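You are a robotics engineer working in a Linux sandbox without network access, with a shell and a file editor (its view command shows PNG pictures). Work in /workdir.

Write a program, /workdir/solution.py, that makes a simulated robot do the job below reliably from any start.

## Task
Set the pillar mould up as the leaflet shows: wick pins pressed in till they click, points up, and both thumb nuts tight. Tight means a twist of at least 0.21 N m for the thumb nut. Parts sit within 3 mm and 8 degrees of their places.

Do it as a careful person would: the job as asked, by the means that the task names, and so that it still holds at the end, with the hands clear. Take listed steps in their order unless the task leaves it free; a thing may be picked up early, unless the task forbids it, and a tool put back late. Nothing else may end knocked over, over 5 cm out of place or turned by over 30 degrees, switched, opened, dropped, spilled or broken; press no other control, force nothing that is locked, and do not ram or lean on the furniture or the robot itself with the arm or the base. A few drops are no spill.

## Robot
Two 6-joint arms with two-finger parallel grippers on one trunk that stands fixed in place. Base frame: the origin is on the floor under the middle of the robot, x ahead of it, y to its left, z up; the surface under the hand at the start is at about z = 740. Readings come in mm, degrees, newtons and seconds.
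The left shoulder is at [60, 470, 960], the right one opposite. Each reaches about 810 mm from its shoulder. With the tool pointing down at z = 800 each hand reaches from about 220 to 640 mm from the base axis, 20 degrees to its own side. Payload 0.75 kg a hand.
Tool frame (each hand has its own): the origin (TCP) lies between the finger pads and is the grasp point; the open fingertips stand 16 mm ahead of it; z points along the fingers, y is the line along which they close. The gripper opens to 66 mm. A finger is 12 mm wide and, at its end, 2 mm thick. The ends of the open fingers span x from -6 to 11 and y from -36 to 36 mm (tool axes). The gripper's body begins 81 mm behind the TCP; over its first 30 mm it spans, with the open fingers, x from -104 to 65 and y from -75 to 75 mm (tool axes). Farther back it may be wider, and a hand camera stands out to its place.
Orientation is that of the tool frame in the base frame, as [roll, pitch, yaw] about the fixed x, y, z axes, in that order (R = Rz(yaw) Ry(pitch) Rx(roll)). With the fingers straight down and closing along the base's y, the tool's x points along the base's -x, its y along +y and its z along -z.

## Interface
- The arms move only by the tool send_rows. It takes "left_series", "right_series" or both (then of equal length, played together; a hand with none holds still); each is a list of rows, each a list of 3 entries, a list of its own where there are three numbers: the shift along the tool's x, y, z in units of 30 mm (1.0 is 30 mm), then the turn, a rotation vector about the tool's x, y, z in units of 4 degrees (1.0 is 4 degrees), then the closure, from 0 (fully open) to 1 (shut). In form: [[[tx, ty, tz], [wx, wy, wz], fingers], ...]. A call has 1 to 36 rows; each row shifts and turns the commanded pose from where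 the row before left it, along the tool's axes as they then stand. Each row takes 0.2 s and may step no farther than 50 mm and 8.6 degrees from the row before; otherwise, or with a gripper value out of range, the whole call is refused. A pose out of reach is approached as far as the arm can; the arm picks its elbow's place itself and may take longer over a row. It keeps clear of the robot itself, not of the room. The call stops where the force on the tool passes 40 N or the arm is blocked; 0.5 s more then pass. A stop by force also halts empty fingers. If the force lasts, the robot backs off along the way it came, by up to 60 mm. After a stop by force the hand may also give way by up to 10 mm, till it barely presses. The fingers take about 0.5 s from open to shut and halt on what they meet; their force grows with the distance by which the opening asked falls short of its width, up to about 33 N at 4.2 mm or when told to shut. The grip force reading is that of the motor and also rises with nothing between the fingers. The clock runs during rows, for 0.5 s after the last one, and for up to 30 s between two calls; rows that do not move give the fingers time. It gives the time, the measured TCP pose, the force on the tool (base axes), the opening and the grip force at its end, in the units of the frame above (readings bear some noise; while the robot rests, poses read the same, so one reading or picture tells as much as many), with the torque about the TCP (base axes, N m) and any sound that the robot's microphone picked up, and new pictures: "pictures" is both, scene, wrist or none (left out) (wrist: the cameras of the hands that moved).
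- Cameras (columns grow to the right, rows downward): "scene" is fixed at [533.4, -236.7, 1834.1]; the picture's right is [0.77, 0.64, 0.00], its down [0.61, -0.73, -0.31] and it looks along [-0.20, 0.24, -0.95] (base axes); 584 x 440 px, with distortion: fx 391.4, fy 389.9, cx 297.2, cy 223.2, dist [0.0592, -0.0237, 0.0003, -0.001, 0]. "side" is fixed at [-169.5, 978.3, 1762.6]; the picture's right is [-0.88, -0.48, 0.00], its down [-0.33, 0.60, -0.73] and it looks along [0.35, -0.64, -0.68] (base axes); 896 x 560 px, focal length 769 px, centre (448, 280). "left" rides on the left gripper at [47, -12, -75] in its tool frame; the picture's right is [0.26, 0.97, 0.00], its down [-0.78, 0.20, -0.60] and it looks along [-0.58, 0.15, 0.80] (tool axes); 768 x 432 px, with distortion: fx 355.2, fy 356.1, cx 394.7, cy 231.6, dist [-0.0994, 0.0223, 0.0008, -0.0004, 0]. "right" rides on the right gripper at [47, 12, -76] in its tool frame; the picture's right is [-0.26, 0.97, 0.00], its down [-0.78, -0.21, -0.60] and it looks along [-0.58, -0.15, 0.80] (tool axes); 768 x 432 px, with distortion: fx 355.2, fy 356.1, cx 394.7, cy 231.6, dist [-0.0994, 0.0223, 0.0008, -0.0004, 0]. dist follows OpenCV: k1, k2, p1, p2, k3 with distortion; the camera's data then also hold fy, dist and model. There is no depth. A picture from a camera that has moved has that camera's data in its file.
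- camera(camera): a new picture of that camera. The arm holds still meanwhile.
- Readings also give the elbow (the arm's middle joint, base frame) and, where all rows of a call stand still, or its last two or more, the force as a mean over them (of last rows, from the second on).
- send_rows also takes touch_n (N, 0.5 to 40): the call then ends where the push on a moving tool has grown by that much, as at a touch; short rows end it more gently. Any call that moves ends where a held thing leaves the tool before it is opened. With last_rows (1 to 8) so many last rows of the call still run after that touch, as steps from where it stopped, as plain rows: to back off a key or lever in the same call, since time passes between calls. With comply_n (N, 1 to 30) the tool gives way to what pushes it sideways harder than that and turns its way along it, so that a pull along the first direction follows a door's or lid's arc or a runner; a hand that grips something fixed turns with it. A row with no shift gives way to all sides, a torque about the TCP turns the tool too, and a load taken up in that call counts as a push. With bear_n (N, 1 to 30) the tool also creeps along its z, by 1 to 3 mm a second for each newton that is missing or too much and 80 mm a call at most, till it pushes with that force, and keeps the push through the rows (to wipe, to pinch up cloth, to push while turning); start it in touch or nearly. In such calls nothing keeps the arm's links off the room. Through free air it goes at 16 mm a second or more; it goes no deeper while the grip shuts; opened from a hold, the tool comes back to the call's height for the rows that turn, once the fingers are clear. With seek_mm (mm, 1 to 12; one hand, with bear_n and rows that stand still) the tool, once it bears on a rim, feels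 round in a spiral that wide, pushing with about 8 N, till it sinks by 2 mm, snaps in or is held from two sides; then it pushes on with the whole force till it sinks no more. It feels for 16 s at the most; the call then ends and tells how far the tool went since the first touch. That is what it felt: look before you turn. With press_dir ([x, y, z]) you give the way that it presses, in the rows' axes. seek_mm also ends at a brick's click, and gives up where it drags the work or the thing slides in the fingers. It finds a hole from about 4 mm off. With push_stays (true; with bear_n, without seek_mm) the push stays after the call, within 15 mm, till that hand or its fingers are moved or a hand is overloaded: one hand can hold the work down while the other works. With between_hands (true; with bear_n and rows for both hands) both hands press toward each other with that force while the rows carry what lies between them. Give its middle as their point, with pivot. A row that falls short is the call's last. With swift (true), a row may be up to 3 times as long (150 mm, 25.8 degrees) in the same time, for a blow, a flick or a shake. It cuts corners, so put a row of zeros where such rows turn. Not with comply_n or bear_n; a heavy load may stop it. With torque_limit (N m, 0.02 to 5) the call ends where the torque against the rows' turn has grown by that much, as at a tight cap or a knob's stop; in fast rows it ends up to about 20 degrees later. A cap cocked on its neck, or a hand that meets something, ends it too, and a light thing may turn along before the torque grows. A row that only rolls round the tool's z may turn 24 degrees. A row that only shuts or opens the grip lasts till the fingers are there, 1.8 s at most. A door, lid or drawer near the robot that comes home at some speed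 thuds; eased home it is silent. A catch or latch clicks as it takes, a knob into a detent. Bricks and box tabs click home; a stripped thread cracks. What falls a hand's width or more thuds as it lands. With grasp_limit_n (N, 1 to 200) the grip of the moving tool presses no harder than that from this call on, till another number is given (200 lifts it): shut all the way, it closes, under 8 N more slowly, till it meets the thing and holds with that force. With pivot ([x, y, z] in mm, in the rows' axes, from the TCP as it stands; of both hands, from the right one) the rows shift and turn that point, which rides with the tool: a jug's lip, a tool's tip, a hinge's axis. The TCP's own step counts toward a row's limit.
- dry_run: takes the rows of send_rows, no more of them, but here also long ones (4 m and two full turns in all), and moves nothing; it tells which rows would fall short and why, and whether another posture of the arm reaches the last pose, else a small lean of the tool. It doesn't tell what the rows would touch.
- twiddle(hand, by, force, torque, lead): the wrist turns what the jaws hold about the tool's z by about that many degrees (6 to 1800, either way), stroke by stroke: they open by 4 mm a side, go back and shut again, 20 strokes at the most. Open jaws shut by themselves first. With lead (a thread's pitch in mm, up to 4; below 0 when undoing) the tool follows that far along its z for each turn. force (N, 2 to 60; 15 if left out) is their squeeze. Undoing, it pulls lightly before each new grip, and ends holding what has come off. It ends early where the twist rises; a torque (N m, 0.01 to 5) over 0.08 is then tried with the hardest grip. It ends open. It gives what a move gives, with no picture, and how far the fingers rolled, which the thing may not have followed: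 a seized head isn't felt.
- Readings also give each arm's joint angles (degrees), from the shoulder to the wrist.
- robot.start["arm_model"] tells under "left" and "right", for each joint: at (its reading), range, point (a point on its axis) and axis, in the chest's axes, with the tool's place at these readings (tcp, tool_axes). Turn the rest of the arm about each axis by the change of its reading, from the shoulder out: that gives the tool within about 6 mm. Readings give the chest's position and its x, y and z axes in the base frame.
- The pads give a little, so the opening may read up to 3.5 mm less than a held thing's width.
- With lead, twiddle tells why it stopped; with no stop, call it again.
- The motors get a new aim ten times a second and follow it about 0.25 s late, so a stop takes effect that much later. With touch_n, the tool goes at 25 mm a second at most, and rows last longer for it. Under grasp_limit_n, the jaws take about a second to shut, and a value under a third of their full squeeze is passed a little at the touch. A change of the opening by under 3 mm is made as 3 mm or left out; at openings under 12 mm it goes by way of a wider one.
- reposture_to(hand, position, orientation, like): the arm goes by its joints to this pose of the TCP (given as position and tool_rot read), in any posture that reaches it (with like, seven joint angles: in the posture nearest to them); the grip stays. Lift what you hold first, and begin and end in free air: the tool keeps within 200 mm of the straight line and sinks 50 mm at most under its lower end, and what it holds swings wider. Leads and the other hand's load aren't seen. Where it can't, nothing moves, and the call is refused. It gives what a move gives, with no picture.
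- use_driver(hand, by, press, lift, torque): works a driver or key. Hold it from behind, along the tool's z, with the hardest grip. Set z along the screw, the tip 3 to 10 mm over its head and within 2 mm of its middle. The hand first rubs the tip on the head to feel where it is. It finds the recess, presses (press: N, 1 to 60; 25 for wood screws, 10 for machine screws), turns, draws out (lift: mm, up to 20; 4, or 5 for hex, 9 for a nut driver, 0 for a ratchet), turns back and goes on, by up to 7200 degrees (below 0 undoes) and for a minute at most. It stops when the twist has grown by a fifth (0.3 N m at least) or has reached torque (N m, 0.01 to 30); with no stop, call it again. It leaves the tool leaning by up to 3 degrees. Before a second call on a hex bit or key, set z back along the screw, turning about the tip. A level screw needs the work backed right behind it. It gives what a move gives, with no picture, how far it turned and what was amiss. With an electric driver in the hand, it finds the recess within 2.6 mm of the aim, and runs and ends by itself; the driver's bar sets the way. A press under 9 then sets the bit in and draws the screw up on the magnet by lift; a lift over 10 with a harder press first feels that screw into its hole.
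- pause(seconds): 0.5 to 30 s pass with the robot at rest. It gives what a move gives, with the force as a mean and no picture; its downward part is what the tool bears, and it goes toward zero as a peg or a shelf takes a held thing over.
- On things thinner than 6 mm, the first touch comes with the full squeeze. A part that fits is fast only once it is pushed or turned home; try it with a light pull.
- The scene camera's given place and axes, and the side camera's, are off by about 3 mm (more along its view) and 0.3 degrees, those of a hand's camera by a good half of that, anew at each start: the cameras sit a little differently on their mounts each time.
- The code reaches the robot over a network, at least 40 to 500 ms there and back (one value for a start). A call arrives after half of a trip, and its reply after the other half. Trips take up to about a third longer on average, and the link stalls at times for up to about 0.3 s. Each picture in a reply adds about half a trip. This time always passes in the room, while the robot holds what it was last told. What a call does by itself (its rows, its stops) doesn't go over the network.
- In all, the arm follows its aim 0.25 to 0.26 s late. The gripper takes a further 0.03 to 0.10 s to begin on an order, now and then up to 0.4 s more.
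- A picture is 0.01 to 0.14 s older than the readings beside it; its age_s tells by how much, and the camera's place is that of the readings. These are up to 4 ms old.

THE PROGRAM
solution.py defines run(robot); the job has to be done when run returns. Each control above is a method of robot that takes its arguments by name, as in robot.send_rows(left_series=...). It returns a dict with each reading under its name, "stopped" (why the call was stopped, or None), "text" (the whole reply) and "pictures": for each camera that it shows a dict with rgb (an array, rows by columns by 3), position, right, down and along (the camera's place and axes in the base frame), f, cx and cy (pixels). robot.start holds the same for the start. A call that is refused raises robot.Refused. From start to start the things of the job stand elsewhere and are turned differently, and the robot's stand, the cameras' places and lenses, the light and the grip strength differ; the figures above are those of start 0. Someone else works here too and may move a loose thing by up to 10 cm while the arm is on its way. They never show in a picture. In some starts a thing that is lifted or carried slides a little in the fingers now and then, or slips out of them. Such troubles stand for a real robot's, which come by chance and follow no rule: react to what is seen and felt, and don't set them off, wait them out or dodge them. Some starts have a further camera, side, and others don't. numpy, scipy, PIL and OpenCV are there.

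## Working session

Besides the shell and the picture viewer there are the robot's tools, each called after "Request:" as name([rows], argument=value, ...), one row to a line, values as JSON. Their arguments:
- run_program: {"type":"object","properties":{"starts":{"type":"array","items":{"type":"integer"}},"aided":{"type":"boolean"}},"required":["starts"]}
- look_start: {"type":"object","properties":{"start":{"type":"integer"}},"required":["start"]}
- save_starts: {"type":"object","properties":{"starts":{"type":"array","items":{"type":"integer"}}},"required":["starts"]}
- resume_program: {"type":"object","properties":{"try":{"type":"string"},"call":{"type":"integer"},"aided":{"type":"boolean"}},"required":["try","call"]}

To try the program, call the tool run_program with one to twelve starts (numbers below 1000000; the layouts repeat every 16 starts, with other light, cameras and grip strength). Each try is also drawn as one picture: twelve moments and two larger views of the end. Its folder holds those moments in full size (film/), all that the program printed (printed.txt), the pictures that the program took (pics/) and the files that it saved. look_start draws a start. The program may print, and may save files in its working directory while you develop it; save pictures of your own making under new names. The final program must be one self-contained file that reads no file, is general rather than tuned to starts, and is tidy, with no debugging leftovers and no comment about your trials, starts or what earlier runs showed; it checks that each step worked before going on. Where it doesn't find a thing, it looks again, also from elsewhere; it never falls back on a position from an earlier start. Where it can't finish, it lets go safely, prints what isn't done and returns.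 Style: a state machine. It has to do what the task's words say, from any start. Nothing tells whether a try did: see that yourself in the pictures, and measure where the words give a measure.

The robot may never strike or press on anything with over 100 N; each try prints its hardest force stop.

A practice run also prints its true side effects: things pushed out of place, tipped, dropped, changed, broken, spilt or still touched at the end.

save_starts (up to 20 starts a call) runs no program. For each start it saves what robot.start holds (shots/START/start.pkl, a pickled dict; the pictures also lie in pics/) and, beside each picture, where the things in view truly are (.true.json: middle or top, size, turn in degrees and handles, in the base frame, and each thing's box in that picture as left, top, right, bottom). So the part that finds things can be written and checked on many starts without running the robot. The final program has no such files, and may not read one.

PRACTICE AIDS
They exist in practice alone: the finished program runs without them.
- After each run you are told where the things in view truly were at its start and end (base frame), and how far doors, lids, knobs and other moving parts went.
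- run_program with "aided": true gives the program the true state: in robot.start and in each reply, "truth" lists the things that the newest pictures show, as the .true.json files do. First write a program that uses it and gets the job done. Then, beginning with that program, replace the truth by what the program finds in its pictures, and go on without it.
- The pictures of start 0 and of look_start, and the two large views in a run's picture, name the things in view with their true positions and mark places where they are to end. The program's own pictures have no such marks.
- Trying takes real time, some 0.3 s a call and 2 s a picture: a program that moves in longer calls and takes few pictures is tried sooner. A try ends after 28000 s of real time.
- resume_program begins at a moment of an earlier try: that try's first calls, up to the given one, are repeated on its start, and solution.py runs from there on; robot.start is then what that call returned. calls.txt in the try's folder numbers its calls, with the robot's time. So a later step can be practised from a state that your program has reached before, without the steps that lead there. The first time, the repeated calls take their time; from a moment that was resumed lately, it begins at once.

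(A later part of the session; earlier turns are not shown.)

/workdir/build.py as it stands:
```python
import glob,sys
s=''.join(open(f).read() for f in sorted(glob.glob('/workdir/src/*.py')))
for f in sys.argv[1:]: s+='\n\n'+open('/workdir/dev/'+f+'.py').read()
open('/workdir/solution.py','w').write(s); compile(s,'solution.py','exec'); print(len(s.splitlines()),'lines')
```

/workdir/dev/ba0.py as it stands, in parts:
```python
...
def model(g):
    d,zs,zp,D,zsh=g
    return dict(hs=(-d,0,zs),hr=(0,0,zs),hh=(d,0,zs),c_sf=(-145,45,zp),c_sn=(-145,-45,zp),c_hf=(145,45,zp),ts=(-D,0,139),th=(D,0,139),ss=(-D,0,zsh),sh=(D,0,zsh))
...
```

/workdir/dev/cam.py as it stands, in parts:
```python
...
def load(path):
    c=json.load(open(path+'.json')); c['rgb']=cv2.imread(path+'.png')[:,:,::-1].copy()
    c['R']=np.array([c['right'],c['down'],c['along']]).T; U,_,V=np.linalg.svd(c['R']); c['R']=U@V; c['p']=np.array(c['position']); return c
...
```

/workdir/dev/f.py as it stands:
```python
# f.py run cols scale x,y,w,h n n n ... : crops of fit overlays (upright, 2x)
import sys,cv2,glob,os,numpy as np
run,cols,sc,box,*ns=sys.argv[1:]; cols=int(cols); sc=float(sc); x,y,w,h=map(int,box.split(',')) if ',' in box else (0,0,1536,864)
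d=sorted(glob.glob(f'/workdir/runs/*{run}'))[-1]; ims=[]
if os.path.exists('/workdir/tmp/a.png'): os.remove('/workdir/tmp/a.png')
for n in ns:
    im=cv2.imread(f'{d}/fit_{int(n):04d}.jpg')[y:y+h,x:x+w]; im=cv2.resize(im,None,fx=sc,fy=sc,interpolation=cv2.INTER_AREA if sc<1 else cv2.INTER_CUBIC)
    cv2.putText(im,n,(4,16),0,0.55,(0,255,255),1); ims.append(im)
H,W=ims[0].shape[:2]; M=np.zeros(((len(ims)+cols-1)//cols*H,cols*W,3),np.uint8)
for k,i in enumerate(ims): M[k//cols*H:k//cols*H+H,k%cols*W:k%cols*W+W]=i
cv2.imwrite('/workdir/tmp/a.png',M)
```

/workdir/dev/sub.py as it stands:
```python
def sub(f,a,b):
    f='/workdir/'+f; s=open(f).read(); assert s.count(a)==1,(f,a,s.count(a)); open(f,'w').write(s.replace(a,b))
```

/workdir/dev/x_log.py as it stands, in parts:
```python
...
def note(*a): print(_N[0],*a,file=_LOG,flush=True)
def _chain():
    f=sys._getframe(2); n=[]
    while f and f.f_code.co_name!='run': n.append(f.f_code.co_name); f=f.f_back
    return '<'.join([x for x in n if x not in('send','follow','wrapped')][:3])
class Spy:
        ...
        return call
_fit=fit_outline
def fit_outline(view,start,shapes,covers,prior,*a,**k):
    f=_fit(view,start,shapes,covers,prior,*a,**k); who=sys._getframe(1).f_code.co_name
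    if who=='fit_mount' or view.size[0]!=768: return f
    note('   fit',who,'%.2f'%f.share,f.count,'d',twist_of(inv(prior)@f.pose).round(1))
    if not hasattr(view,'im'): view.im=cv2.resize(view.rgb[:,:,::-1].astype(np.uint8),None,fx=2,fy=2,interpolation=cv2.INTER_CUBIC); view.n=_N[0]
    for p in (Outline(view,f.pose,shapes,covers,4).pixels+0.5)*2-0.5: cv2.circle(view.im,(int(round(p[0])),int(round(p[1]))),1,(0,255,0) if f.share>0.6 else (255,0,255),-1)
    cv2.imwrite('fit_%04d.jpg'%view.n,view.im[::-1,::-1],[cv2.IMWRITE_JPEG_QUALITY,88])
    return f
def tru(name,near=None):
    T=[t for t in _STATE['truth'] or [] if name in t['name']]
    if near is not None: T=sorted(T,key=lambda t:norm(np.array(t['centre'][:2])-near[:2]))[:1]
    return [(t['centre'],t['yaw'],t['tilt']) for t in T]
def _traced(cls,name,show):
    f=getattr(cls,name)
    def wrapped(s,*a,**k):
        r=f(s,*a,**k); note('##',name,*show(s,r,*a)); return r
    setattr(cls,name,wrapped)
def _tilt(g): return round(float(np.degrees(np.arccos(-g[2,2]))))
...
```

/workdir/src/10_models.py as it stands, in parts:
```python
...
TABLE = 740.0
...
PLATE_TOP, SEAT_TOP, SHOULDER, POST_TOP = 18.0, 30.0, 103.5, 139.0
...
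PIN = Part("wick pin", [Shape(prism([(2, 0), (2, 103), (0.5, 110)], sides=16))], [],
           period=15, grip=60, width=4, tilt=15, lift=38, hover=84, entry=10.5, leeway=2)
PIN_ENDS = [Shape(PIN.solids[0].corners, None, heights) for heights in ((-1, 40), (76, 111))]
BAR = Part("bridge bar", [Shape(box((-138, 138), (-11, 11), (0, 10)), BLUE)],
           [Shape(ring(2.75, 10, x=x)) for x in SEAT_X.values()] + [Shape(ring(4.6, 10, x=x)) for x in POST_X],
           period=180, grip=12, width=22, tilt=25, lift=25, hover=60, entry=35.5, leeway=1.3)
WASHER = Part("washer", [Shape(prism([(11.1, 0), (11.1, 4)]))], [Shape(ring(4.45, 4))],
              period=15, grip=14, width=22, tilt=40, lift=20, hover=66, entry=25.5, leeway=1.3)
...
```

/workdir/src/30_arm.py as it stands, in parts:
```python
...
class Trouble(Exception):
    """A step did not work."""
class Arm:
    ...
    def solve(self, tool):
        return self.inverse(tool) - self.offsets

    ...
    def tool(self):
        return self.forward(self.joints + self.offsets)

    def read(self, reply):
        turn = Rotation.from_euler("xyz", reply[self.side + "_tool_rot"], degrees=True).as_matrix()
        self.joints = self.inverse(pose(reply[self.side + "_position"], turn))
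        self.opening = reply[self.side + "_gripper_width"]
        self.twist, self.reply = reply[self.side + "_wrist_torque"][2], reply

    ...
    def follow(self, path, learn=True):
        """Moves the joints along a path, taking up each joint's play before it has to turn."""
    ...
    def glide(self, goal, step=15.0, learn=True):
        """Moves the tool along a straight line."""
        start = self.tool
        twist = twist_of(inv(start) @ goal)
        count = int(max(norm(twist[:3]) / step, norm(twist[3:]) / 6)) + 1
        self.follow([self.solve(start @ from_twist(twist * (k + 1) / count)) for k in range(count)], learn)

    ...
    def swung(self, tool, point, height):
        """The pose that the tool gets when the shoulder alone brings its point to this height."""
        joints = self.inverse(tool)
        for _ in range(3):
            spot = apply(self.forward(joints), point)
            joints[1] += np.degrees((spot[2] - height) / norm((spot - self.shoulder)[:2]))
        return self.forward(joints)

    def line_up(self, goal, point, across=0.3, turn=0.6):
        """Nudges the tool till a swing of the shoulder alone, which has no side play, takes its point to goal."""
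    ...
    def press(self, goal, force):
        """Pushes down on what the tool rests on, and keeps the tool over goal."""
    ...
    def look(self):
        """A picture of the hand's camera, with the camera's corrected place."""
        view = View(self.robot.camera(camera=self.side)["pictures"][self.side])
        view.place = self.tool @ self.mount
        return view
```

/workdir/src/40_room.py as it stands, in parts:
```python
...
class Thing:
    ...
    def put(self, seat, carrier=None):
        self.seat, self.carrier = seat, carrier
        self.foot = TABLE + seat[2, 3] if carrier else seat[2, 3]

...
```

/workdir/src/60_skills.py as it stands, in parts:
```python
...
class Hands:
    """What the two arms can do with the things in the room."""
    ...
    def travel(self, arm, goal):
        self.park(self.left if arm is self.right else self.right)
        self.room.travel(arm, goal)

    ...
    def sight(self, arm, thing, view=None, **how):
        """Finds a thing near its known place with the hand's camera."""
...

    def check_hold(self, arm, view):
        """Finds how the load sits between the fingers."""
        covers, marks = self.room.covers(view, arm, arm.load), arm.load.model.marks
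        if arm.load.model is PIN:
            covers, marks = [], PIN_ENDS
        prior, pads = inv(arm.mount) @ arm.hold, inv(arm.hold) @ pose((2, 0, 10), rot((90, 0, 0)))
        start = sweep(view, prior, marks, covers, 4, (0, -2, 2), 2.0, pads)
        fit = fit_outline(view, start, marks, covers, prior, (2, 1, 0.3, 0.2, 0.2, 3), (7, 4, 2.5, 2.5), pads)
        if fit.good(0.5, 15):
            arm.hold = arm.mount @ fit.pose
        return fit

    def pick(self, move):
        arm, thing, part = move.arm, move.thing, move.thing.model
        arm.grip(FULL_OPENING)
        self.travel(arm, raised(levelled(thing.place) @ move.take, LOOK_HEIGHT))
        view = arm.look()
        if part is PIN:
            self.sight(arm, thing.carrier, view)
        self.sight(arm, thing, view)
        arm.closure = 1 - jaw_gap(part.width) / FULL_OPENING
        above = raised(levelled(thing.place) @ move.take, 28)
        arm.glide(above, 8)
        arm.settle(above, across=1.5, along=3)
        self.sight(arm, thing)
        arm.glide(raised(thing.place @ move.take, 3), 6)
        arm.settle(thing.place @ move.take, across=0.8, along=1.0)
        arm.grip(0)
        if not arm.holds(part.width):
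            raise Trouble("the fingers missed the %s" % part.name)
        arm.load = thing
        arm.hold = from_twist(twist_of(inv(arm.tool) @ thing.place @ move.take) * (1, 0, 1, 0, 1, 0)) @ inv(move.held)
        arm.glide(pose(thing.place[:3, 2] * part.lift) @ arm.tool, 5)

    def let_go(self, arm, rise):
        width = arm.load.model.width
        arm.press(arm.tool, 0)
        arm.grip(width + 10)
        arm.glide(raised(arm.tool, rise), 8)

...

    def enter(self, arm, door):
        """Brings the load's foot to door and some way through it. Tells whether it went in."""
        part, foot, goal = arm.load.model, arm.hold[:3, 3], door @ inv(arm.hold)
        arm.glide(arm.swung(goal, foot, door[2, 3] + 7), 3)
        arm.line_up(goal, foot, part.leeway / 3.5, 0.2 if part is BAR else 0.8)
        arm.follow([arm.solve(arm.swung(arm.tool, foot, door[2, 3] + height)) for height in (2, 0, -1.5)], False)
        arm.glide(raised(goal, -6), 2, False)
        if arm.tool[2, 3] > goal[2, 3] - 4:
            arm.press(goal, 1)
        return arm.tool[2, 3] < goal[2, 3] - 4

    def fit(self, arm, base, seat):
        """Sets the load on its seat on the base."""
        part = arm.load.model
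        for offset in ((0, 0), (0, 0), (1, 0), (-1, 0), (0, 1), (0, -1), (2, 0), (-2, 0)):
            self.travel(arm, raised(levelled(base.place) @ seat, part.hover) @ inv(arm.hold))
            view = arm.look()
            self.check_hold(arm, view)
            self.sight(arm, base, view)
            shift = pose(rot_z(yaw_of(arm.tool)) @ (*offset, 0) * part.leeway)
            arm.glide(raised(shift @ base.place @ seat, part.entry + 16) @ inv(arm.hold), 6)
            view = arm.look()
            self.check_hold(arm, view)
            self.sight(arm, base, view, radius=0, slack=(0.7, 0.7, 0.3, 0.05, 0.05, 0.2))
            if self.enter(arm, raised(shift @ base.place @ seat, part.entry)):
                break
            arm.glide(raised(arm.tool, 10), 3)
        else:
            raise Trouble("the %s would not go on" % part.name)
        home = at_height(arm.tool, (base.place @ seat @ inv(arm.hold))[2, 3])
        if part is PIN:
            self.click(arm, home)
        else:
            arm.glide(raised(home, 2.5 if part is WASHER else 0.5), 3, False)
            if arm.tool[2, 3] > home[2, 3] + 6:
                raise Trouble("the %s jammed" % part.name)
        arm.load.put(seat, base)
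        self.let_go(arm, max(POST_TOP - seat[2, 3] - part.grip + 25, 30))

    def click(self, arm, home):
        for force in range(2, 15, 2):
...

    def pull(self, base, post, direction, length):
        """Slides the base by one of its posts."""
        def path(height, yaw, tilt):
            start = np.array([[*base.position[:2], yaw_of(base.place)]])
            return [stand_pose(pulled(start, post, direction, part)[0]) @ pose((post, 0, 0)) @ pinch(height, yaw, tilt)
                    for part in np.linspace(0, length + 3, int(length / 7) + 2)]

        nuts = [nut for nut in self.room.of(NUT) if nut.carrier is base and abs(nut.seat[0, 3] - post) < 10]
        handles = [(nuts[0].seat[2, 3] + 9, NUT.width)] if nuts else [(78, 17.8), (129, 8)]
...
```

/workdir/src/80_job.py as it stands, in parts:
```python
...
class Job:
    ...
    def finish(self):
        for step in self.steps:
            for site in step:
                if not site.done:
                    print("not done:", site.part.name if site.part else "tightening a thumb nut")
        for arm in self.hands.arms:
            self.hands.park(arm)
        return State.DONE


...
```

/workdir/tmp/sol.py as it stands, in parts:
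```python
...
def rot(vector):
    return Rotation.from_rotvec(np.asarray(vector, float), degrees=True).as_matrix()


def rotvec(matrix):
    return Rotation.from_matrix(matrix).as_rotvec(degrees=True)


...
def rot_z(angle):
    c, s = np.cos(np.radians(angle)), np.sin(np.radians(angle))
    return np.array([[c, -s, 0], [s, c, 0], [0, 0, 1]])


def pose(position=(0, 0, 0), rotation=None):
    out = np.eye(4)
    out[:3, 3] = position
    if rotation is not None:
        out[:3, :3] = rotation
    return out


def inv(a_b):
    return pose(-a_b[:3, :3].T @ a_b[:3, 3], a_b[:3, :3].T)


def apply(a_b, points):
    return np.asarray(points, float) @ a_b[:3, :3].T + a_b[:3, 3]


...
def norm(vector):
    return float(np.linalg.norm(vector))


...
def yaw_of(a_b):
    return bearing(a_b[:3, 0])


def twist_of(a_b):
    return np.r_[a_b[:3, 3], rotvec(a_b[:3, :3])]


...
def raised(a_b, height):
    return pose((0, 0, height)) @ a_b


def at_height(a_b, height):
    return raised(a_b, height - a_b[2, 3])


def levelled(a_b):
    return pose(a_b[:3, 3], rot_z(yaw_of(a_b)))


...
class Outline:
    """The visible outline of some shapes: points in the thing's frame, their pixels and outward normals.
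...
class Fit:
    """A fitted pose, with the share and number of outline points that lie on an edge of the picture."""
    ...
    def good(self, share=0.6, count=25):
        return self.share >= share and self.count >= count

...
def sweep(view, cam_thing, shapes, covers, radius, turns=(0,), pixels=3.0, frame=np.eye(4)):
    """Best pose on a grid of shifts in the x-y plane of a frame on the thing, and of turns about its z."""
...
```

```bash
cd /workdir && cat > dev/g.sh <<'E'
#!/bin/bash
# g.sh RUN from to : compact log lines
f=$(ls -d /workdir/runs/*$1 | tail -1)/log.txt
awk -v a=$2 -v b=$3 '$1>=a && $1<=b' $f | grep -v " camera " | sed -E 's/ +/ /g; s/\[ /[/g; s/\. / /g; s/\.\]/]/g; s/ t[0-9]+//' | cut -c1-${4:-170}
E
chmod +x dev/g.sh; grep -h "##" runs/020_start2/log.txt runs/020_start14/log.txt | sed -E 's/ +/ /g'; dev/g.sh 020_start2 40 75
```

```text
25 ## choose PULL [-122. -15. 105.]
41 ## pull True [382.25 116.43 740.9 ] -87.1 [([385.0, 115.0, 809.0], -88.0, 0)]
41 ## choose PICK left wick pin tilt 0 -72.0
69 ## enter wick pin False tilt 0 [ 0.91 0.62 -3.62]
79 ## enter wick pin False tilt 1 [ 0.72 0.72 -3.46]
93 ## enter wick pin False tilt 1 [ 1.54 -0.24 -3.71]
103 ## enter wick pin False tilt 3 [ 1.43 0.43 -3.16]
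115 ## enter wick pin False tilt 2 [2.68 0.73 1.62]
124 ## enter wick pin False tilt 4 [ 0.59 1.8 -3.5 ]
140 ## enter wick pin False tilt 6 [4.47 2.31 2.36]
149 ## enter wick pin False tilt 9 [3.32 0.97 0.8 ]
25 ## choose PULL [122. -15. 165.]
43 ## pull True [315.92 -7.69 738.95] 88.5 [([318.0, -10.0, 809.0], 89.0, 0)]
43 ## choose PULL [122. -15. 105.]
57 ## pull True [326.8 89.07 739.09] 81.2 [([330.0, 86.0, 809.0], 81.0, 0)]
57 ## choose PICK left wick pin tilt 0 -72.0
78 ## enter wick pin False tilt 0 [-1.28 -0.2 -3.24]
90 ## enter wick pin False tilt 2 [ 0.19 0.23 -1.39]
101 ## enter wick pin False tilt 3 [-1.24 -0.03 -3.92]
113 ## enter wick pin False tilt 3 [-1.89 -0.27 -3.62]
125 ## enter wick pin False tilt 6 [-0.94 -1.57 -3.44]
135 ## enter wick pin True tilt 7 [-1.59 1.35 -4.03]
141 ## choose PICK left wick pin tilt 0 0.0
161 ## enter wick pin False tilt 1 [-1.18 -0.3 -2.86]
174 ## enter wick pin False tilt 4 [-2.99 -0.09 -3.14]
187 ## enter wick pin True tilt 9 [-1.48 -0.33 -4.02]
193 ## choose PICK left wick pin tilt 0 72.0
212 ## enter wick pin False tilt 1 [ 0.75 0.16 -3.61]
222 ## enter wick pin False tilt 1 [ 0.22 -0.14 -3.2 ]
235 ## enter wick pin False tilt 1 [ 0.1 0.73 -3.31]
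244 ## enter wick pin False tilt 3 [ 1.22 0.15 -3.31]
259 ## enter wick pin False tilt 1 [2.04 1.93 2.88]
269 ## enter wick pin False tilt 1 [ 0.48 1.51 -2.84]
278 ## enter wick pin False tilt 1 [2.19 0.96 2.1 ]
296 ## enter wick pin True tilt 1 [ 1.14 0.41 -4.56]
301 ## choose PICK left hexagonal tube tilt 0 72.0
318 ## enter hexagonal tube False tilt 2 [ 0.36 -1.37 2.3 ]
40 send_rows<grip<pull l [379.6 231.2 917.4] F [-0 0 -7] T 0.0 w 65.7 0 
41 fit sight 0.90 247 d [-0.1 1.2 0.9 0.2 -0.1 0.9]
41 ## pull True [382.25 116.43 740.9 ] -87.1 [([385.0, 115.0, 809.0], -88.0, 0)]
41 ## choose PICK left wick pin tilt 0 -72.0
42 send_rows<grip<pick l [379.7 231.4 918.3] F [2 -2 -6] T 0.03 w 65.7 0 
43 send_rows<travel<travel l [497.8 337.3 848 ] F [2 -2 6] T -0.04 w 65.7 0 
44 fit sight 0.98 247 d [-0.6 0.7 2.7 0.1 0.4 0.8]
44 fit sight 0.94 76 d [1.1 -0 -0.4 1.7 -0.3 -0 ]
45 send_rows<glide<pick l [491.7 336.8 838.3] F [16 -4 -3] T -0.04 w 25.8 0 
46 send_rows<nudge<settle l [490.9 338.6 837 ] F [7 -1 -5] T 0.01 w 25.8 0 
47 fit sight 0.98 96 d [0.7 -0.1 -1 0.1 -0.1 0 ]
48 send_rows<glide<pick l [490.4 337 813.7] F [3 -1 4] T -0.06 w 25.8 0 
49 send_rows<nudge<settle l [490.5 337.7 808.6] F [-1 0 5] T 0.08 w 25.8 0 
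50 send_rows<grip<pick l [490.9 337.4 808.4] F [4 -1 7] T -0.04 w 2.7 20 
51 send_rows<glide<pick l [490.3 336.8 845.6] F [0 0 -8] T -0.05 w 2.7 20 
52 send_rows<travel<travel l [381.4 185.5 903 ] F [2 -0 6] T 0.02 w 2.7 21 
53 fit check_hold 0.87 125 d [-1.7 -0 0.5 0 0.5 -0 ]
53 fit sight 1.00 192 d [-0.2 0.3 0.5 0 -0 0.1]
54 send_rows<glide<fit l [380.8 185.2 843.4] F [1 -2 5] T 0.01 w 2.7 21 
55 fit check_hold 0.84 122 d [-0.2 -0 0.3 0.1 -0.3 -0 ]
55 fit sight 0.89 183 d [-0.9 -0.2 -0.1 0 -0 0 ]
56 send_rows<glide<enter l [381.5 185.4 833.2] F [1 -1 4] T 0.02 w 2.7 20 
57 send_rows<nudge<line_up l [381.9 186.6 832.7] F [0 0 4] T 0.04 w 2.7 21 
58 send_rows<nudge<line_up l [382.5 185.8 832.4] F [-0 0 4] T -0.07 w 2.7 21 
59 send_rows<nudge<line_up l [381.5 185.2 830.2] F [-2 3 4] T -0.02 w 2.7 20 
60 send_rows<nudge<line_up l [380.9 186.1 830 ] F [-4 4 0] T -0.03 w 2.7 20 
61 send_rows<nudge<line_up l [381 186.2 829.9] F [-3 2 0] T 0.04 w 2.7 21 
62 send_rows<nudge<line_up l [381 186.3 829.9] F [-2 1 1] T 0.04 w 2.7 20 
63 send_rows<nudge<line_up l [382.3 187.7 829.6] F [0 -1 3] T 0.03 w 2.7 20 
64 send_rows<nudge<line_up l [381 186.4 829.6] F [-3 3 -1] T -0.03 w 2.7 20 
65 send_rows<nudge<line_up l [381.1 186.5 829.6] F [-3 2 -0] T 0.06 w 2.7 21 
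66 send_rows<nudge<line_up l [381 186.6 829.5] F [-2 2 0] T 0.08 w 2.7 20 
67 send_rows<enter<fit l [380.5 187 826.6] F [-6 5 5] T 0.02 w 2.7 20 
68 send_rows<glide<enter l [381.2 186.9 823.4] F [-2 1 9] T -0.02 w 2.7 21 
69 send_rows<press<enter l [381.1 186.8 823.1] F [-5 4 6] T -0.04 w 2.7 21 
69 ## enter wick pin False tilt 0 [0.91 0.62 -3.62]
70 send_rows<glide<fit l [381.8 186.2 833.4] F [1 1 -8] T -0.01 w 2.7 20 
71 send_rows<travel<travel l [380.4 186.8 900.9] F [0 -0 -9] T -0.01 w 2.7 20 
72 fit check_hold 0.89 130 d [-0.4 -0.1 0 -0.1 0.6 -0 ]
72 fit sight 1.00 193 d [-0.5 -0.2 0.2 0 0 -0 ]
73 send_rows<glide<fit l [380.6 186.7 842.8] F [1 -2 5] T 0.03 w 2.7 20 
74 fit check_hold 0.84 122 d [0.3 0.1 0.2 0.1 -0.5 -0 ]
74 fit sight 0.87 186 d [0.1 -0 0.1 0 0 0 ]
75 send_rows<glide<enter l [383 185.8 832.5] F [2 -2 4] T 0.04 w 2.7 21 
```

```bash
cd /workdir && sed -i "s/not in('send','follow','wrapped')/not in('send','send_rows','follow','wrapped')/" dev/x_log.py && dev/g.sh 020_start14 296 330 | sed 's/send_rows<//'; ls runs/020_start14/fit_03*; python3 dev/f.py 020_start14 2 0.5 all $(ls runs/020_start14/fit_03* | sed -E 's/.*fit_0*([0-9]+).jpg/\1/')
```

```text
296 glide<enter l [339.3 158.8 822 ] F [1 -2 12] T -0.01 w 2.6 33 
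296 ## enter wick pin True tilt 1 [1.14 0.41 -4.56]
297 press<click l [339.1 158.9 821.5] F [-2 3 11] T -0.03 w 2.6 32 
298 press<click l [338.8 159.1 817.6] F [0 -1 9] T -0.05 w 2.6 33 heard: snap
299 press<let_go l [339.2 159 817.6] F [-8 7 -3] T 0.08 w 2.6 32 
300 grip<let_go l [339.2 159 817.6] F [-2 2 -1] T 0.05 w 13.8 0 
301 glide<let_go l [339.8 159.5 902 ] F [1 -1 -8] T 0.03 w 13.8 0 
301 ## choose PICK left hexagonal tube tilt 0 72.0
302 grip<pick l [340.5 158.6 904.1] F [-2 1 -7] T 0.04 w 65.9 0 
303 travel<travel l [288.8 324.5 866.5] F [1 -2 7] T 0.0 w 65.9 0 
304 fit sight 0.90 262 d [0.1 0.1 -0.5 -0.3 -0.2 -0.2]
305 glide<pick l [288.9 325.7 846.8] F [1 1 6] T 0.0 w 65.9 0 
306 fit sight 0.88 295 d [0.3 -0.1 -1 -0.3 -0.2 0 ]
307 glide<pick l [289.3 324.9 822.9] F [1 -2 6] T -0.02 w 65.9 0 
308 nudge<settle l [289.8 325.4 819.5] F [1 -1 6] T -0.01 w 65.9 0 
309 grip<pick l [289.7 325.4 819.4] F [-1 1 7] T -0.03 w 46.1 32 
310 glide<pick l [291.6 325.8 842.4] F [-0 0 -11] T 0.08 w 46.1 32 
311 travel<travel l [335.7 156.4 951.2] F [-2 4 3] T 0.02 w 46.1 33 
312 fit check_hold 0.48 197 d [0.5 -2.4 -4.3 -0.4 -0.3 0 ]
312 fit sight 0.98 130 d [0 0.8 -0.4 0.4 0.1 -0.1]
313 glide<fit l [342.3 150.8 867.6] F [1 -2 4] T -0.01 w 46.1 32 
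314 fit check_hold 0.54 209 d [-1.1 -4.7 -2.6 -2 0.2 -0 ]
314 fit sight 0.89 144 d [-0.2 -0.4 -0.6 0 0 0 ]
315 glide<enter l [341 149 860.7] F [9 -11 -3] T -0.03 w 46.1 32 
316 enter<fit l [341.6 147.8 857.7] F [-1 1 13] T -0.02 w 46.1 32 
317 glide<enter l [342.7 145.9 856.7] F [1 0 16] T -0.02 w 46.1 33 
318 press<enter l [339.9 151.7 854.7] F [-5 6 2] T 0.07 w 46.1 32 
318 ## enter hexagonal tube False tilt 2 [0.36 -1.37 2.3 ]
319 glide<fit l [340.6 149.8 865.9] F [3 -2 -7] T 0.06 w 46.1 32 
runs/020_start14/fit_0304.jpg
runs/020_start14/fit_0306.jpg
runs/020_start14/fit_0312.jpg
runs/020_start14/fit_0314.jpg
```

View /workdir/tmp/a.png

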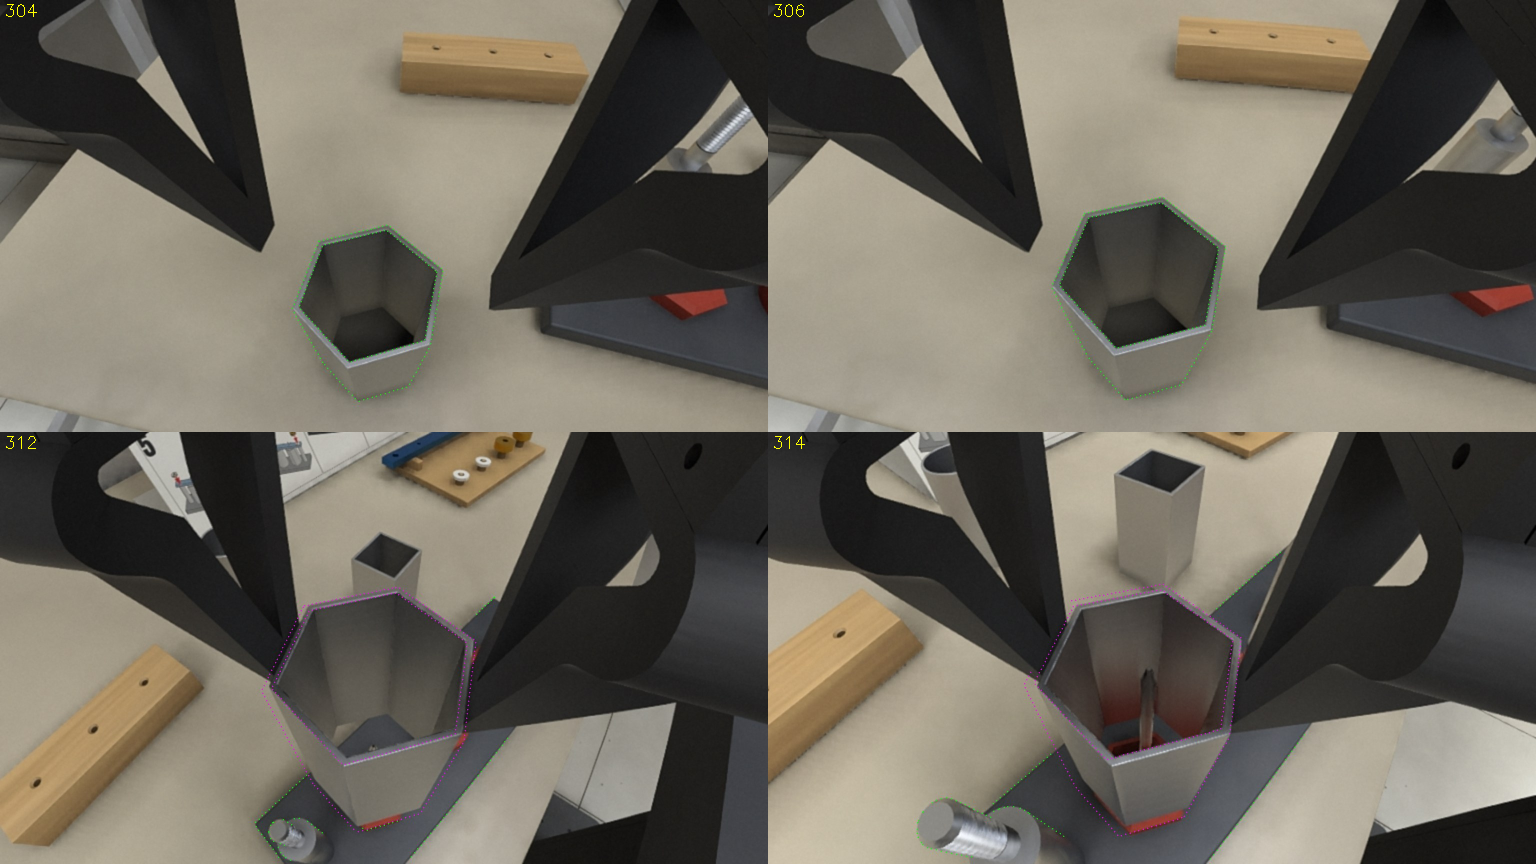

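```bash
cd /workdir && python3 dev/f.py 020_start2 4 0.8 540,0,460,864 47 53 55 143 2>/dev/null || ls runs/020_start2/fit_01*
```

```text
(no output)
```

View /workdir/tmp/a.png

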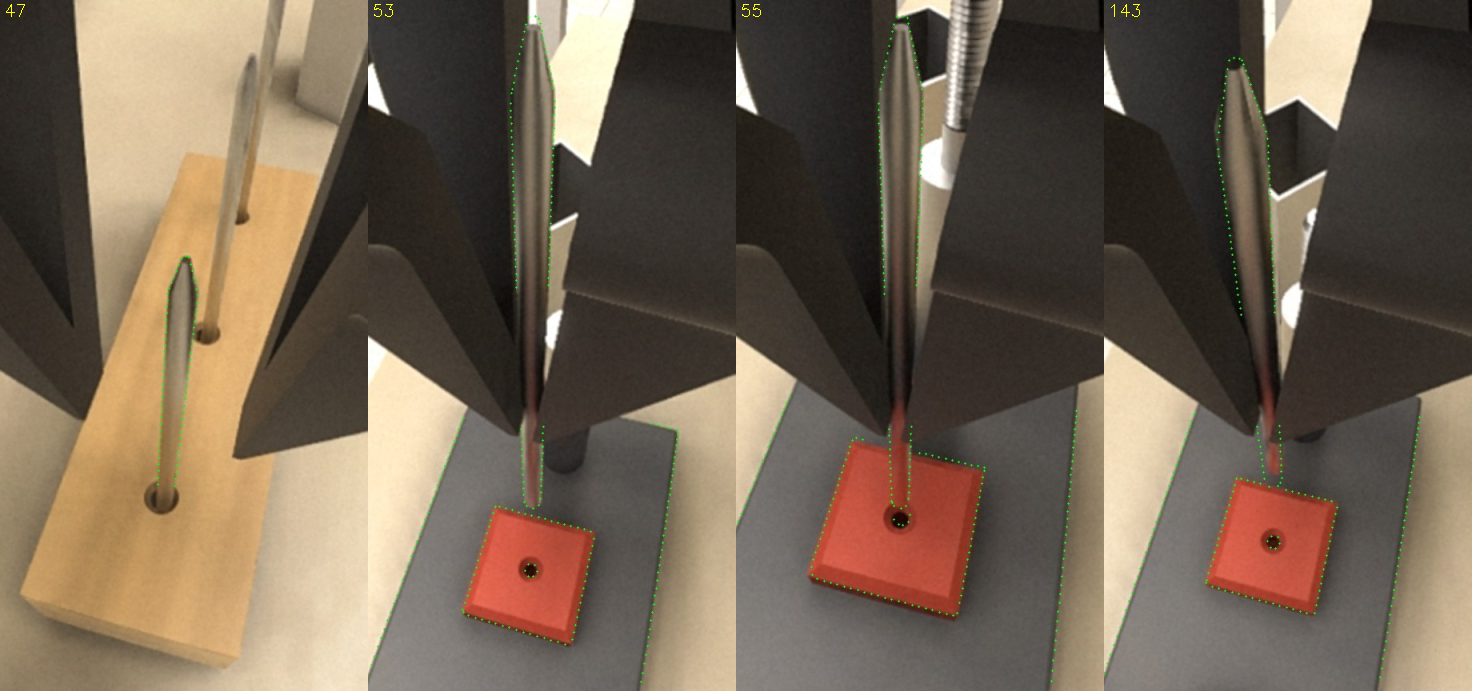

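```bash
cd /workdir && dev/g.sh 020_start2 28 39 | sed 's/send_rows<//'; python3 - <<'E'
import sys; sys.path.insert(0,'/workdir/dev')
from sub import sub
s=open('src/60_skills.py').read()
a=s.index('    def check_hold('); b=s.index('    def pick(')
s=s[:a]+'''    def check_hold(self, arm, view):
        """Finds how the load sits between the fingers, where it may have slid or swung."""
        covers, marks = self.room.covers(view, arm, arm.load), arm.load.model.marks
        if arm.load.model is PIN:
            covers, marks = [], PIN_ENDS[1:]
        prior, pads = inv(arm.mount) @ arm.hold, inv(arm.hold) @ pose((2, 0, 10), rot((90, 0, 0)))
        starts = [prior] + [sweep(view, prior, marks, covers, radius, turns, pixels, pads)
                            for radius, turns, pixels in ((3, (0,), 2.0), (14, (0,), 3.0), (14, range(-12, 13, 3), 3.0))]
        fits = [fit_outline(view, start, marks, covers, start, (1.5, 1.5, 0.3, 0.2, 0.2, 0.1 if arm.load.model is PIN else 2), (6, 4, 2.5, 2.5), pads) for start in starts]
        fit = max(fits, key=lambda fit: fit.share - 0.03 * fits.index(fit))
        if fit.good(0.5, 15):
            arm.hold = arm.mount @ fit.pose
        return fit

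'''+s[b:]
a=s.index('    def enter('); b=s.index('    def pull(')
s=s[:a]+'''    def enter(self, arm, door):
        """Brings the load's foot to door and on through it to its seat. Tells whether it got there."""
        part, foot, goal = arm.load.model, arm.hold[:3, 3], door @ inv(arm.hold)
        arm.glide(arm.swung(goal, foot, door[2, 3] + 7), 3)
        arm.line_up(goal, foot, part.leeway / 3, 0.2 if part is BAR else 0.8)
        arm.follow([arm.solve(arm.swung(arm.tool, foot, door[2, 3] + height)) for height in (2, 0, -1.5)], False)
        arm.glide(raised(goal, -4 if part is PIN else -7), 2, False)
        if part is PIN:
            return arm.tool[2, 3] < goal[2, 3] and self.click(arm, goal)
        if arm.tool[2, 3] > goal[2, 3] - 3.5:
            return False
        home = at_height(arm.tool, goal[2, 3] - part.entry)
        arm.glide(raised(home, 2.5 if part is WASHER else 0.5), 3, False)
        return arm.tool[2, 3] < home[2, 3] + 6

    def click(self, arm, door):
        """Presses a pin home. It is pressed hard only once it is in its bore, where it cannot swing away."""
        over = arm.tool
        for force in (1, 2, 4, 6, 8, 10):
            arm.press(over, force)
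            if "heard" in arm.reply["text"]:
                return True
            if not -20 < arm.tool[2, 3] - door[2, 3] < -2:
                break
        return False

    def fit(self, arm, base, seat):
        """Sets the load on its seat on the base."""
        part = arm.load.model
        self.travel(arm, raised(levelled(base.place) @ seat, part.hover) @ inv(arm.hold))
        for offset in ((0, 0), (0, 0), (1, 0), (-1, 0), (0, 0), (0, 1), (0, -1), (2, 0), (-2, 0)):
            view = arm.look()
            self.check_hold(arm, view)
            self.sight(arm, base, view)
            shift, hold = pose(rot_z(yaw_of(arm.tool)) @ (*offset, 0) * part.leeway), arm.hold
            if norm((arm.tool @ hold - base.place @ seat)[:2, 3]) > 8:
                arm.glide(raised(base.place @ seat, part.hover) @ inv(hold), 6)
            arm.glide(raised(shift @ base.place @ seat, part.entry + 16) @ inv(hold), 6)
            view = arm.look()
            self.check_hold(arm, view)
            if norm(arm.hold[:3, 3] - hold[:3, 3]) < 1.5:
                arm.hold = hold
            self.room.sight(view, arm, base, radius=0, slack=(0.7, 0.7, 0.3, 0.05, 0.05, 0.2))
            if self.enter(arm, raised(shift @ base.place @ seat, part.entry)):
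                arm.load.put(seat, base)
                self.let_go(arm, max(POST_TOP - seat[2, 3] - part.grip + 25, 30))
                return
            arm.glide(at_height(arm.tool @ arm.hold, TABLE + seat[2, 3] + part.hover) @ inv(arm.hold), 5)
        raise Trouble("the %s would not go on" % part.name)

'''+s[b:]
open('src/60_skills.py','w').write(s)
sub('src/80_job.py','''        for step in self.steps:
            for site in step:
                if not site.done:
                    print("not done:", site.part.name if site.part else "tightening a thumb nut")
''','''        left = [site.part.name if site.part else "tightening" for step in self.steps for site in step if not site.done]
        print("Not done: " + ", ".join(left) if left else "The mould is set up.")
''')
s=open('dev/x_log.py').read()
a=s.index('_fit=fit_outline'); b=s.index('def tru(')
s=s[:a]+'''_fit=fit_outline
def _draw(view,f,shapes,covers):
    if not hasattr(view,'im'): view.im=cv2.resize(view.rgb[:,:,::-1].astype(np.uint8),None,fx=2,fy=2,interpolation=cv2.INTER_CUBIC); view.n=_N[0]
    for p in (Outline(view,f.pose,shapes,covers,4).pixels+0.5)*2-0.5: cv2.circle(view.im,(int(round(p[0])),int(round(p[1]))),1,(0,255,0) if f.share>0.6 else (255,0,255),-1)
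    cv2.imwrite('fit_%04d.jpg'%view.n,view.im[::-1,::-1],[cv2.IMWRITE_JPEG_QUALITY,85])
def fit_outline(view,start,shapes,covers,prior,*a,**k):
    f=_fit(view,start,shapes,covers,prior,*a,**k); who=sys._getframe(1).f_code.co_name; f.shapes,f.covers=shapes,covers
    if who not in('sight','calibrate') or view.size[0]!=768: return f
    th=sys._getframe(1).f_locals.get('thing')
    note('   fit',th.model.name if th else who,'%.2f'%f.share,f.count,'d',twist_of(inv(prior)@f.pose).round(1)); _draw(view,f,shapes,covers)
    return f
_ch=Hands.check_hold
def _check_hold(s,arm,view,*a,**k):
    h=arm.hold; pickle.dump(dict(rgb=cv2.imencode('.png',view.rgb.astype(np.uint8))[1],focal=view.focal,middle=view.middle,dist=view.dist,mount=arm.mount,hold=h,opening=arm.opening,name=arm.load.model.name,tool=arm.tool),open('hold_%04d.pkl'%_N[0],'wb'))
    f=_ch(s,arm,view,*a,**k); _draw(view,Fit(inv(arm.mount)@arm.hold,f.hits),PIN_ENDS if arm.load.model is PIN else f.shapes,f.covers); g=(0,0,arm.load.model.grip-8)
    note('   hold',arm.load.model.name,'%.2f'%f.share,f.count,'slid',(apply(arm.hold,g)-apply(h,g)).round(1),rotvec(arm.hold[:3,:3]@h[:3,:3].T).round(1)); return f
Hands.check_hold=_check_hold
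'''+s[b:]
open('dev/x_log.py','w').write(s)
E
python3 build.py x_layouts x_log x_setup x_aided
```

```text
28 travel<travel l [374.1 137 906 ] F [-8 10 0] T 0.02 w 65.9 0 
29 fit sight 0.96 256 d [0.3 -0.3 0 0.1 0 -0.2]
30 grip<pull l [374.6 136.5 906.1] F [-4 4 2] T -0.07 w 36.0 0 
31 nudge<settle l [372.1 132.5 908.2] F [2 -2 -5] T -0.03 w 36.0 0 
32 glide<pull l [372.1 131.6 827 ] F [2 -1 5] T -0.11 w 36.0 0 
33 grip<pull l [372.6 132.1 826.6] F [3 -3 10] T 0.08 w 17.6 21 
34 pull<<genexpr> l [372.3 163.9 827.4] F [8 -16 -5] T 0.09 w 17.6 21 
35 pull<<genexpr> l [376.8 204.9 827.8] F [8 -17 -6] T 0.02 w 17.6 21 
36 pull<<genexpr> l [378.9 233.5 827.9] F [12 -16 -11] T 0.02 w 17.6 21 
37 press<pull l [378.8 233.5 827.8] F [3 -1 -3] T -0.1 w 17.6 21 
38 grip<pull l [378.3 232.8 827.7] F [2 -2 -2] T -0.03 w 35.7 0 
39 glide<pull l [378.3 231.1 915.8] F [0 -2 -8] T 0.03 w 35.7 0 
1477 lines
```

Request:
run_program(starts=[2,14,0,11], aided=true)

```text
start 2: the program ran to its end; ended at 507 s after 245 calls; force stops 0; side effects: none; picture: runs/021_start2/film.png
truly, at the start (base frame, mm): mould base middle [396.0, 19.0, 809.0], turned -79.0 degrees; square mould tube middle [350.0, 318.0, 782.0], turned 143.0 degrees; round mould tube middle [474.0, 443.0, 782.0], turned 93.0 degrees; hexagonal mould tube middle [514.0, 101.0, 782.0], turned 15.0 degrees; bridge bar middle [493.0, -321.0, 771.0], turned -96.0 degrees; washer middle [417.0, -231.0, 764.0], turned -96.0 degrees; washer middle [411.0, -285.0, 764.0], turned -96.0 degrees; wick pin middle [490.0, 342.0, 803.0], turned -77.0 degrees; wick pin middle [502.0, 294.0, 803.0], turned -77.0 degrees; wick pin middle [513.0, 245.0, 803.0], turned -77.0 degrees; thumb nut middle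 [405.0, -339.0, 770.0], turned -96.0 degrees; thumb nut middle [399.0, -392.0, 770.0], turned -96.0 degrees; pin block middle [503.0, 295.0, 757.0], turned -77.0 degrees; parts board middle [448.0, -316.0, 753.0], turned -96.0 degrees
truly, at the end (base frame, mm): mould base middle [383.0, 99.0, 809.0], turned -88.0 degrees; square mould tube middle [381.0, 171.0, 800.0], turned 92.0 degrees; round mould tube middle [384.0, 99.0, 800.0], turned 34.0 degrees; hexagonal mould tube middle [387.0, 27.0, 800.0], turned -28.0 degrees; bridge bar middle [493.0, -321.0, 771.0], turned -96.0 degrees; washer middle [417.0, -231.0, 764.0], turned -96.0 degrees; washer middle [411.0, -285.0, 764.0], turned -96.0 degrees; wick pin middle [381.0, 171.0, 813.0], turned 103.0 degrees; wick pin middle [383.0, 99.0, 813.0], turned 59.0 degrees; wick pin middle [386.0, 27.0, 813.0], turned -129.0 degrees; thumb nut middle [405.0, -339.0, 770.0], turned -96.0 degrees; thumb nut middle [399.0, -392.0, 770.0], turned -96.0 degrees; parts board middle [448.0, -316.0, 753.0], turned -96.0 degrees; pin block middle [501.0, 295.0, 757.0], turned -76.0 degrees
pull: the right arm was stopped
Not done: bridge bar, washer, washer, thumb nut, thumb nut, tightening, tightening

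start 14: the program ran to its end; ended at 284 s after 156 calls; force stops 0; side effects: mould pin is still touched; picture: runs/021_start14/film.png
truly, at the start (base frame, mm): mould base middle [314.0, -169.0, 809.0], turned 97.0 degrees; square mould tube middle [434.0, 11.0, 782.0], turned -178.0 degrees; round mould tube middle [563.0, 76.0, 782.0], turned -54.0 degrees; hexagonal mould tube middle [288.0, 329.0, 782.0], turned -97.0 degrees; bridge bar middle [552.0, -330.0, 771.0], turned -99.0 degrees; washer middle [481.0, -236.0, 764.0], turned -99.0 degrees; washer middle [473.0, -290.0, 764.0], turned -99.0 degrees; wick pin middle [537.0, 304.0, 803.0], turned -86.0 degrees; wick pin middle [540.0, 254.0, 803.0], turned -86.0 degrees; wick pin middle [543.0, 204.0, 803.0], turned -86.0 degrees; thumb nut middle [464.0, -343.0, 770.0], turned -99.0 degrees; thumb nut middle [456.0, -396.0, 770.0], turned -99.0 degrees; pin block middle [541.0, 255.0, 757.0], turned -86.0 degrees; parts board middle [508.0, -323.0, 753.0], turned -99.0 degrees; leaflet middle [746.0, -153.0, 873.0], turned -94.0 degrees
truly, at the end (base frame, mm): mould base middle [312.0, 89.0, 809.0], turned 88.0 degrees; square mould tube middle [434.0, 11.0, 782.0], turned -178.0 degrees; round mould tube middle [563.0, 76.0, 782.0], turned -54.0 degrees; hexagonal mould tube middle [288.0, 329.0, 782.0], turned -97.0 degrees; bridge bar middle [552.0, -330.0, 771.0], turned -99.0 degrees; washer middle [481.0, -236.0, 764.0], turned -99.0 degrees; washer middle [473.0, -290.0, 764.0], turned -99.0 degrees; wick pin middle [229.0, 466.0, 1058.0], turned 17.0 degrees; wick pin middle [539.0, 254.0, 803.0], turned -86.0 degrees; wick pin middle [543.0, 205.0, 803.0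], turned -86.0 degrees; thumb nut middle [464.0, -343.0, 770.0], turned -99.0 degrees; thumb nut middle [456.0, -396.0, 770.0], turned -99.0 degrees; parts board middle [508.0, -323.0, 753.0], turned -99.0 degrees
fit: the wick pin would not go on
Not done: wick pin, wick pin, wick pin, square tube, round tube, hexagonal tube, bridge bar, washer, washer, thumb nut, thumb nut, tightening, tightening

start 0: the program ran to its end; ended at 452 s after 230 calls; force stops 0; side effects: none; picture: runs/021_start0/film.png
truly, at the start (base frame, mm): mould base middle [379.0, 114.0, 809.0], turned 172.0 degrees; square mould tube middle [425.0, 449.0, 782.0], turned -119.0 degrees; round mould tube middle [298.0, 496.0, 782.0], turned -5.0 degrees; hexagonal mould tube middle [295.0, 298.0, 782.0], turned -42.0 degrees; bridge bar middle [421.0, -274.0, 771.0], turned -112.0 degrees; washer middle [372.0, -167.0, 764.0], turned -112.0 degrees; washer middle [352.0, -218.0, 764.0], turned -112.0 degrees; wick pin middle [509.0, 378.0, 803.0], turned -93.0 degrees; wick pin middle [506.0, 328.0, 803.0], turned -93.0 degrees; wick pin middle [504.0, 279.0, 803.0], turned -93.0 degrees; thumb nut middle [332.0, -268.0, 770.0], turned -112.0 degrees; thumb nut middle [312.0, -318.0, 770.0], turned -112.0 degrees; parts board middle [379.0, -258.0, 753.0], turned -112.0 degrees; leaflet middle [657.0, 67.0, 873.0], turned -91.0 degrees; pin block middle [508.0, 329.0, 757.0], turned -93.0 degrees
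truly, at the end (base frame, mm): mould base middle [372.0, 8.0, 809.0], turned 127.0 degrees; square mould tube middle [416.0, -49.0, 800.0], turned -142.0 degrees; round mould tube middle [372.0, 8.0, 800.0], turned -96.0 degrees; hexagonal mould tube middle [328.0, 66.0, 800.0], turned -112.0 degrees; bridge bar middle [421.0, -274.0, 771.0], turned -112.0 degrees; washer middle [372.0, -167.0, 764.0], turned -112.0 degrees; washer middle [352.0, -218.0, 764.0], turned -112.0 degrees; wick pin middle [415.0, -49.0, 813.0], turned -47.0 degrees; wick pin middle [372.0, 9.0, 813.0], turned -95.0 degrees; wick pin middle [328.0, 66.0, 813.0], turned 51.0 degrees; thumb nut middle [332.0, -268.0, 770.0], turned -112.0 degrees; thumb nut middle [312.0, -318.0, 770.0], turned -112.0 degrees; parts board middle [379.0, -258.0, 753.0], turned -112.0 degrees; pin block middle [505.0, 329.0, 757.0], turned -93.0 degrees
choose: no way to go on was found
Not done: bridge bar, washer, washer, thumb nut, thumb nut, tightening, tightening

start 11: the program ran to its end; ended at 289 s after 170 calls; force stops 0; side effects: none; picture: runs/021_start11/film.png
truly, at the start (base frame, mm): mould base middle [401.0, -17.0, 809.0], turned -127.0 degrees; square mould tube middle [355.0, 177.0, 782.0], turned -87.0 degrees; round mould tube middle [392.0, 380.0, 782.0], turned 70.0 degrees; hexagonal mould tube middle [523.0, 413.0, 782.0], turned -117.0 degrees; bridge bar middle [450.0, -363.0, 771.0], turned -78.0 degrees; washer middle [350.0, -301.0, 764.0], turned -78.0 degrees; washer middle [361.0, -354.0, 764.0], turned -78.0 degrees; wick pin middle [610.0, 284.0, 803.0], turned -102.0 degrees; wick pin middle [600.0, 235.0, 803.0], turned -102.0 degrees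; wick pin middle [589.0, 186.0, 803.0], turned -102.0 degrees; thumb nut middle [372.0, -407.0, 770.0], turned -78.0 degrees; thumb nut middle [383.0, -460.0, 770.0], turned -78.0 degrees; leaflet middle [660.0, -171.0, 873.0], turned -85.0 degrees; parts board middle [406.0, -372.0, 753.0], turned -78.0 degrees
truly, at the end (base frame, mm): mould base middle [447.0, 151.0, 809.0], turned -113.0 degrees; square mould tube middle [474.0, 218.0, 800.0], turned -112.0 degrees; round mould tube middle [452.0, 375.0, 782.0], turned 70.0 degrees; hexagonal mould tube middle [523.0, 413.0, 782.0], turned -117.0 degrees; bridge bar middle [450.0, -363.0, 771.0], turned -78.0 degrees; washer middle [350.0, -301.0, 764.0], turned -78.0 degrees; washer middle [361.0, -354.0, 764.0], turned -78.0 degrees; wick pin middle [475.0, 218.0, 813.0], turned 38.0 degrees; wick pin middle [446.0, 152.0, 814.0], turned 20.0 degrees; wick pin middle [419.0, 85.0, 813.0], turned -127.0 degrees; thumb nut middle [372.0, -407.0, 770.0], turned -78.0 degrees; thumb nut middle [383.0, -460.0, 770.0], turned -78.0 degrees; parts board middle [406.0, -372.0, 753.0], turned -78.0 degrees
pick: the round tube is not where it was
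Not done: round tube, hexagonal tube, bridge bar, washer, washer, thumb nut, thumb nut, tightening, tightening
```

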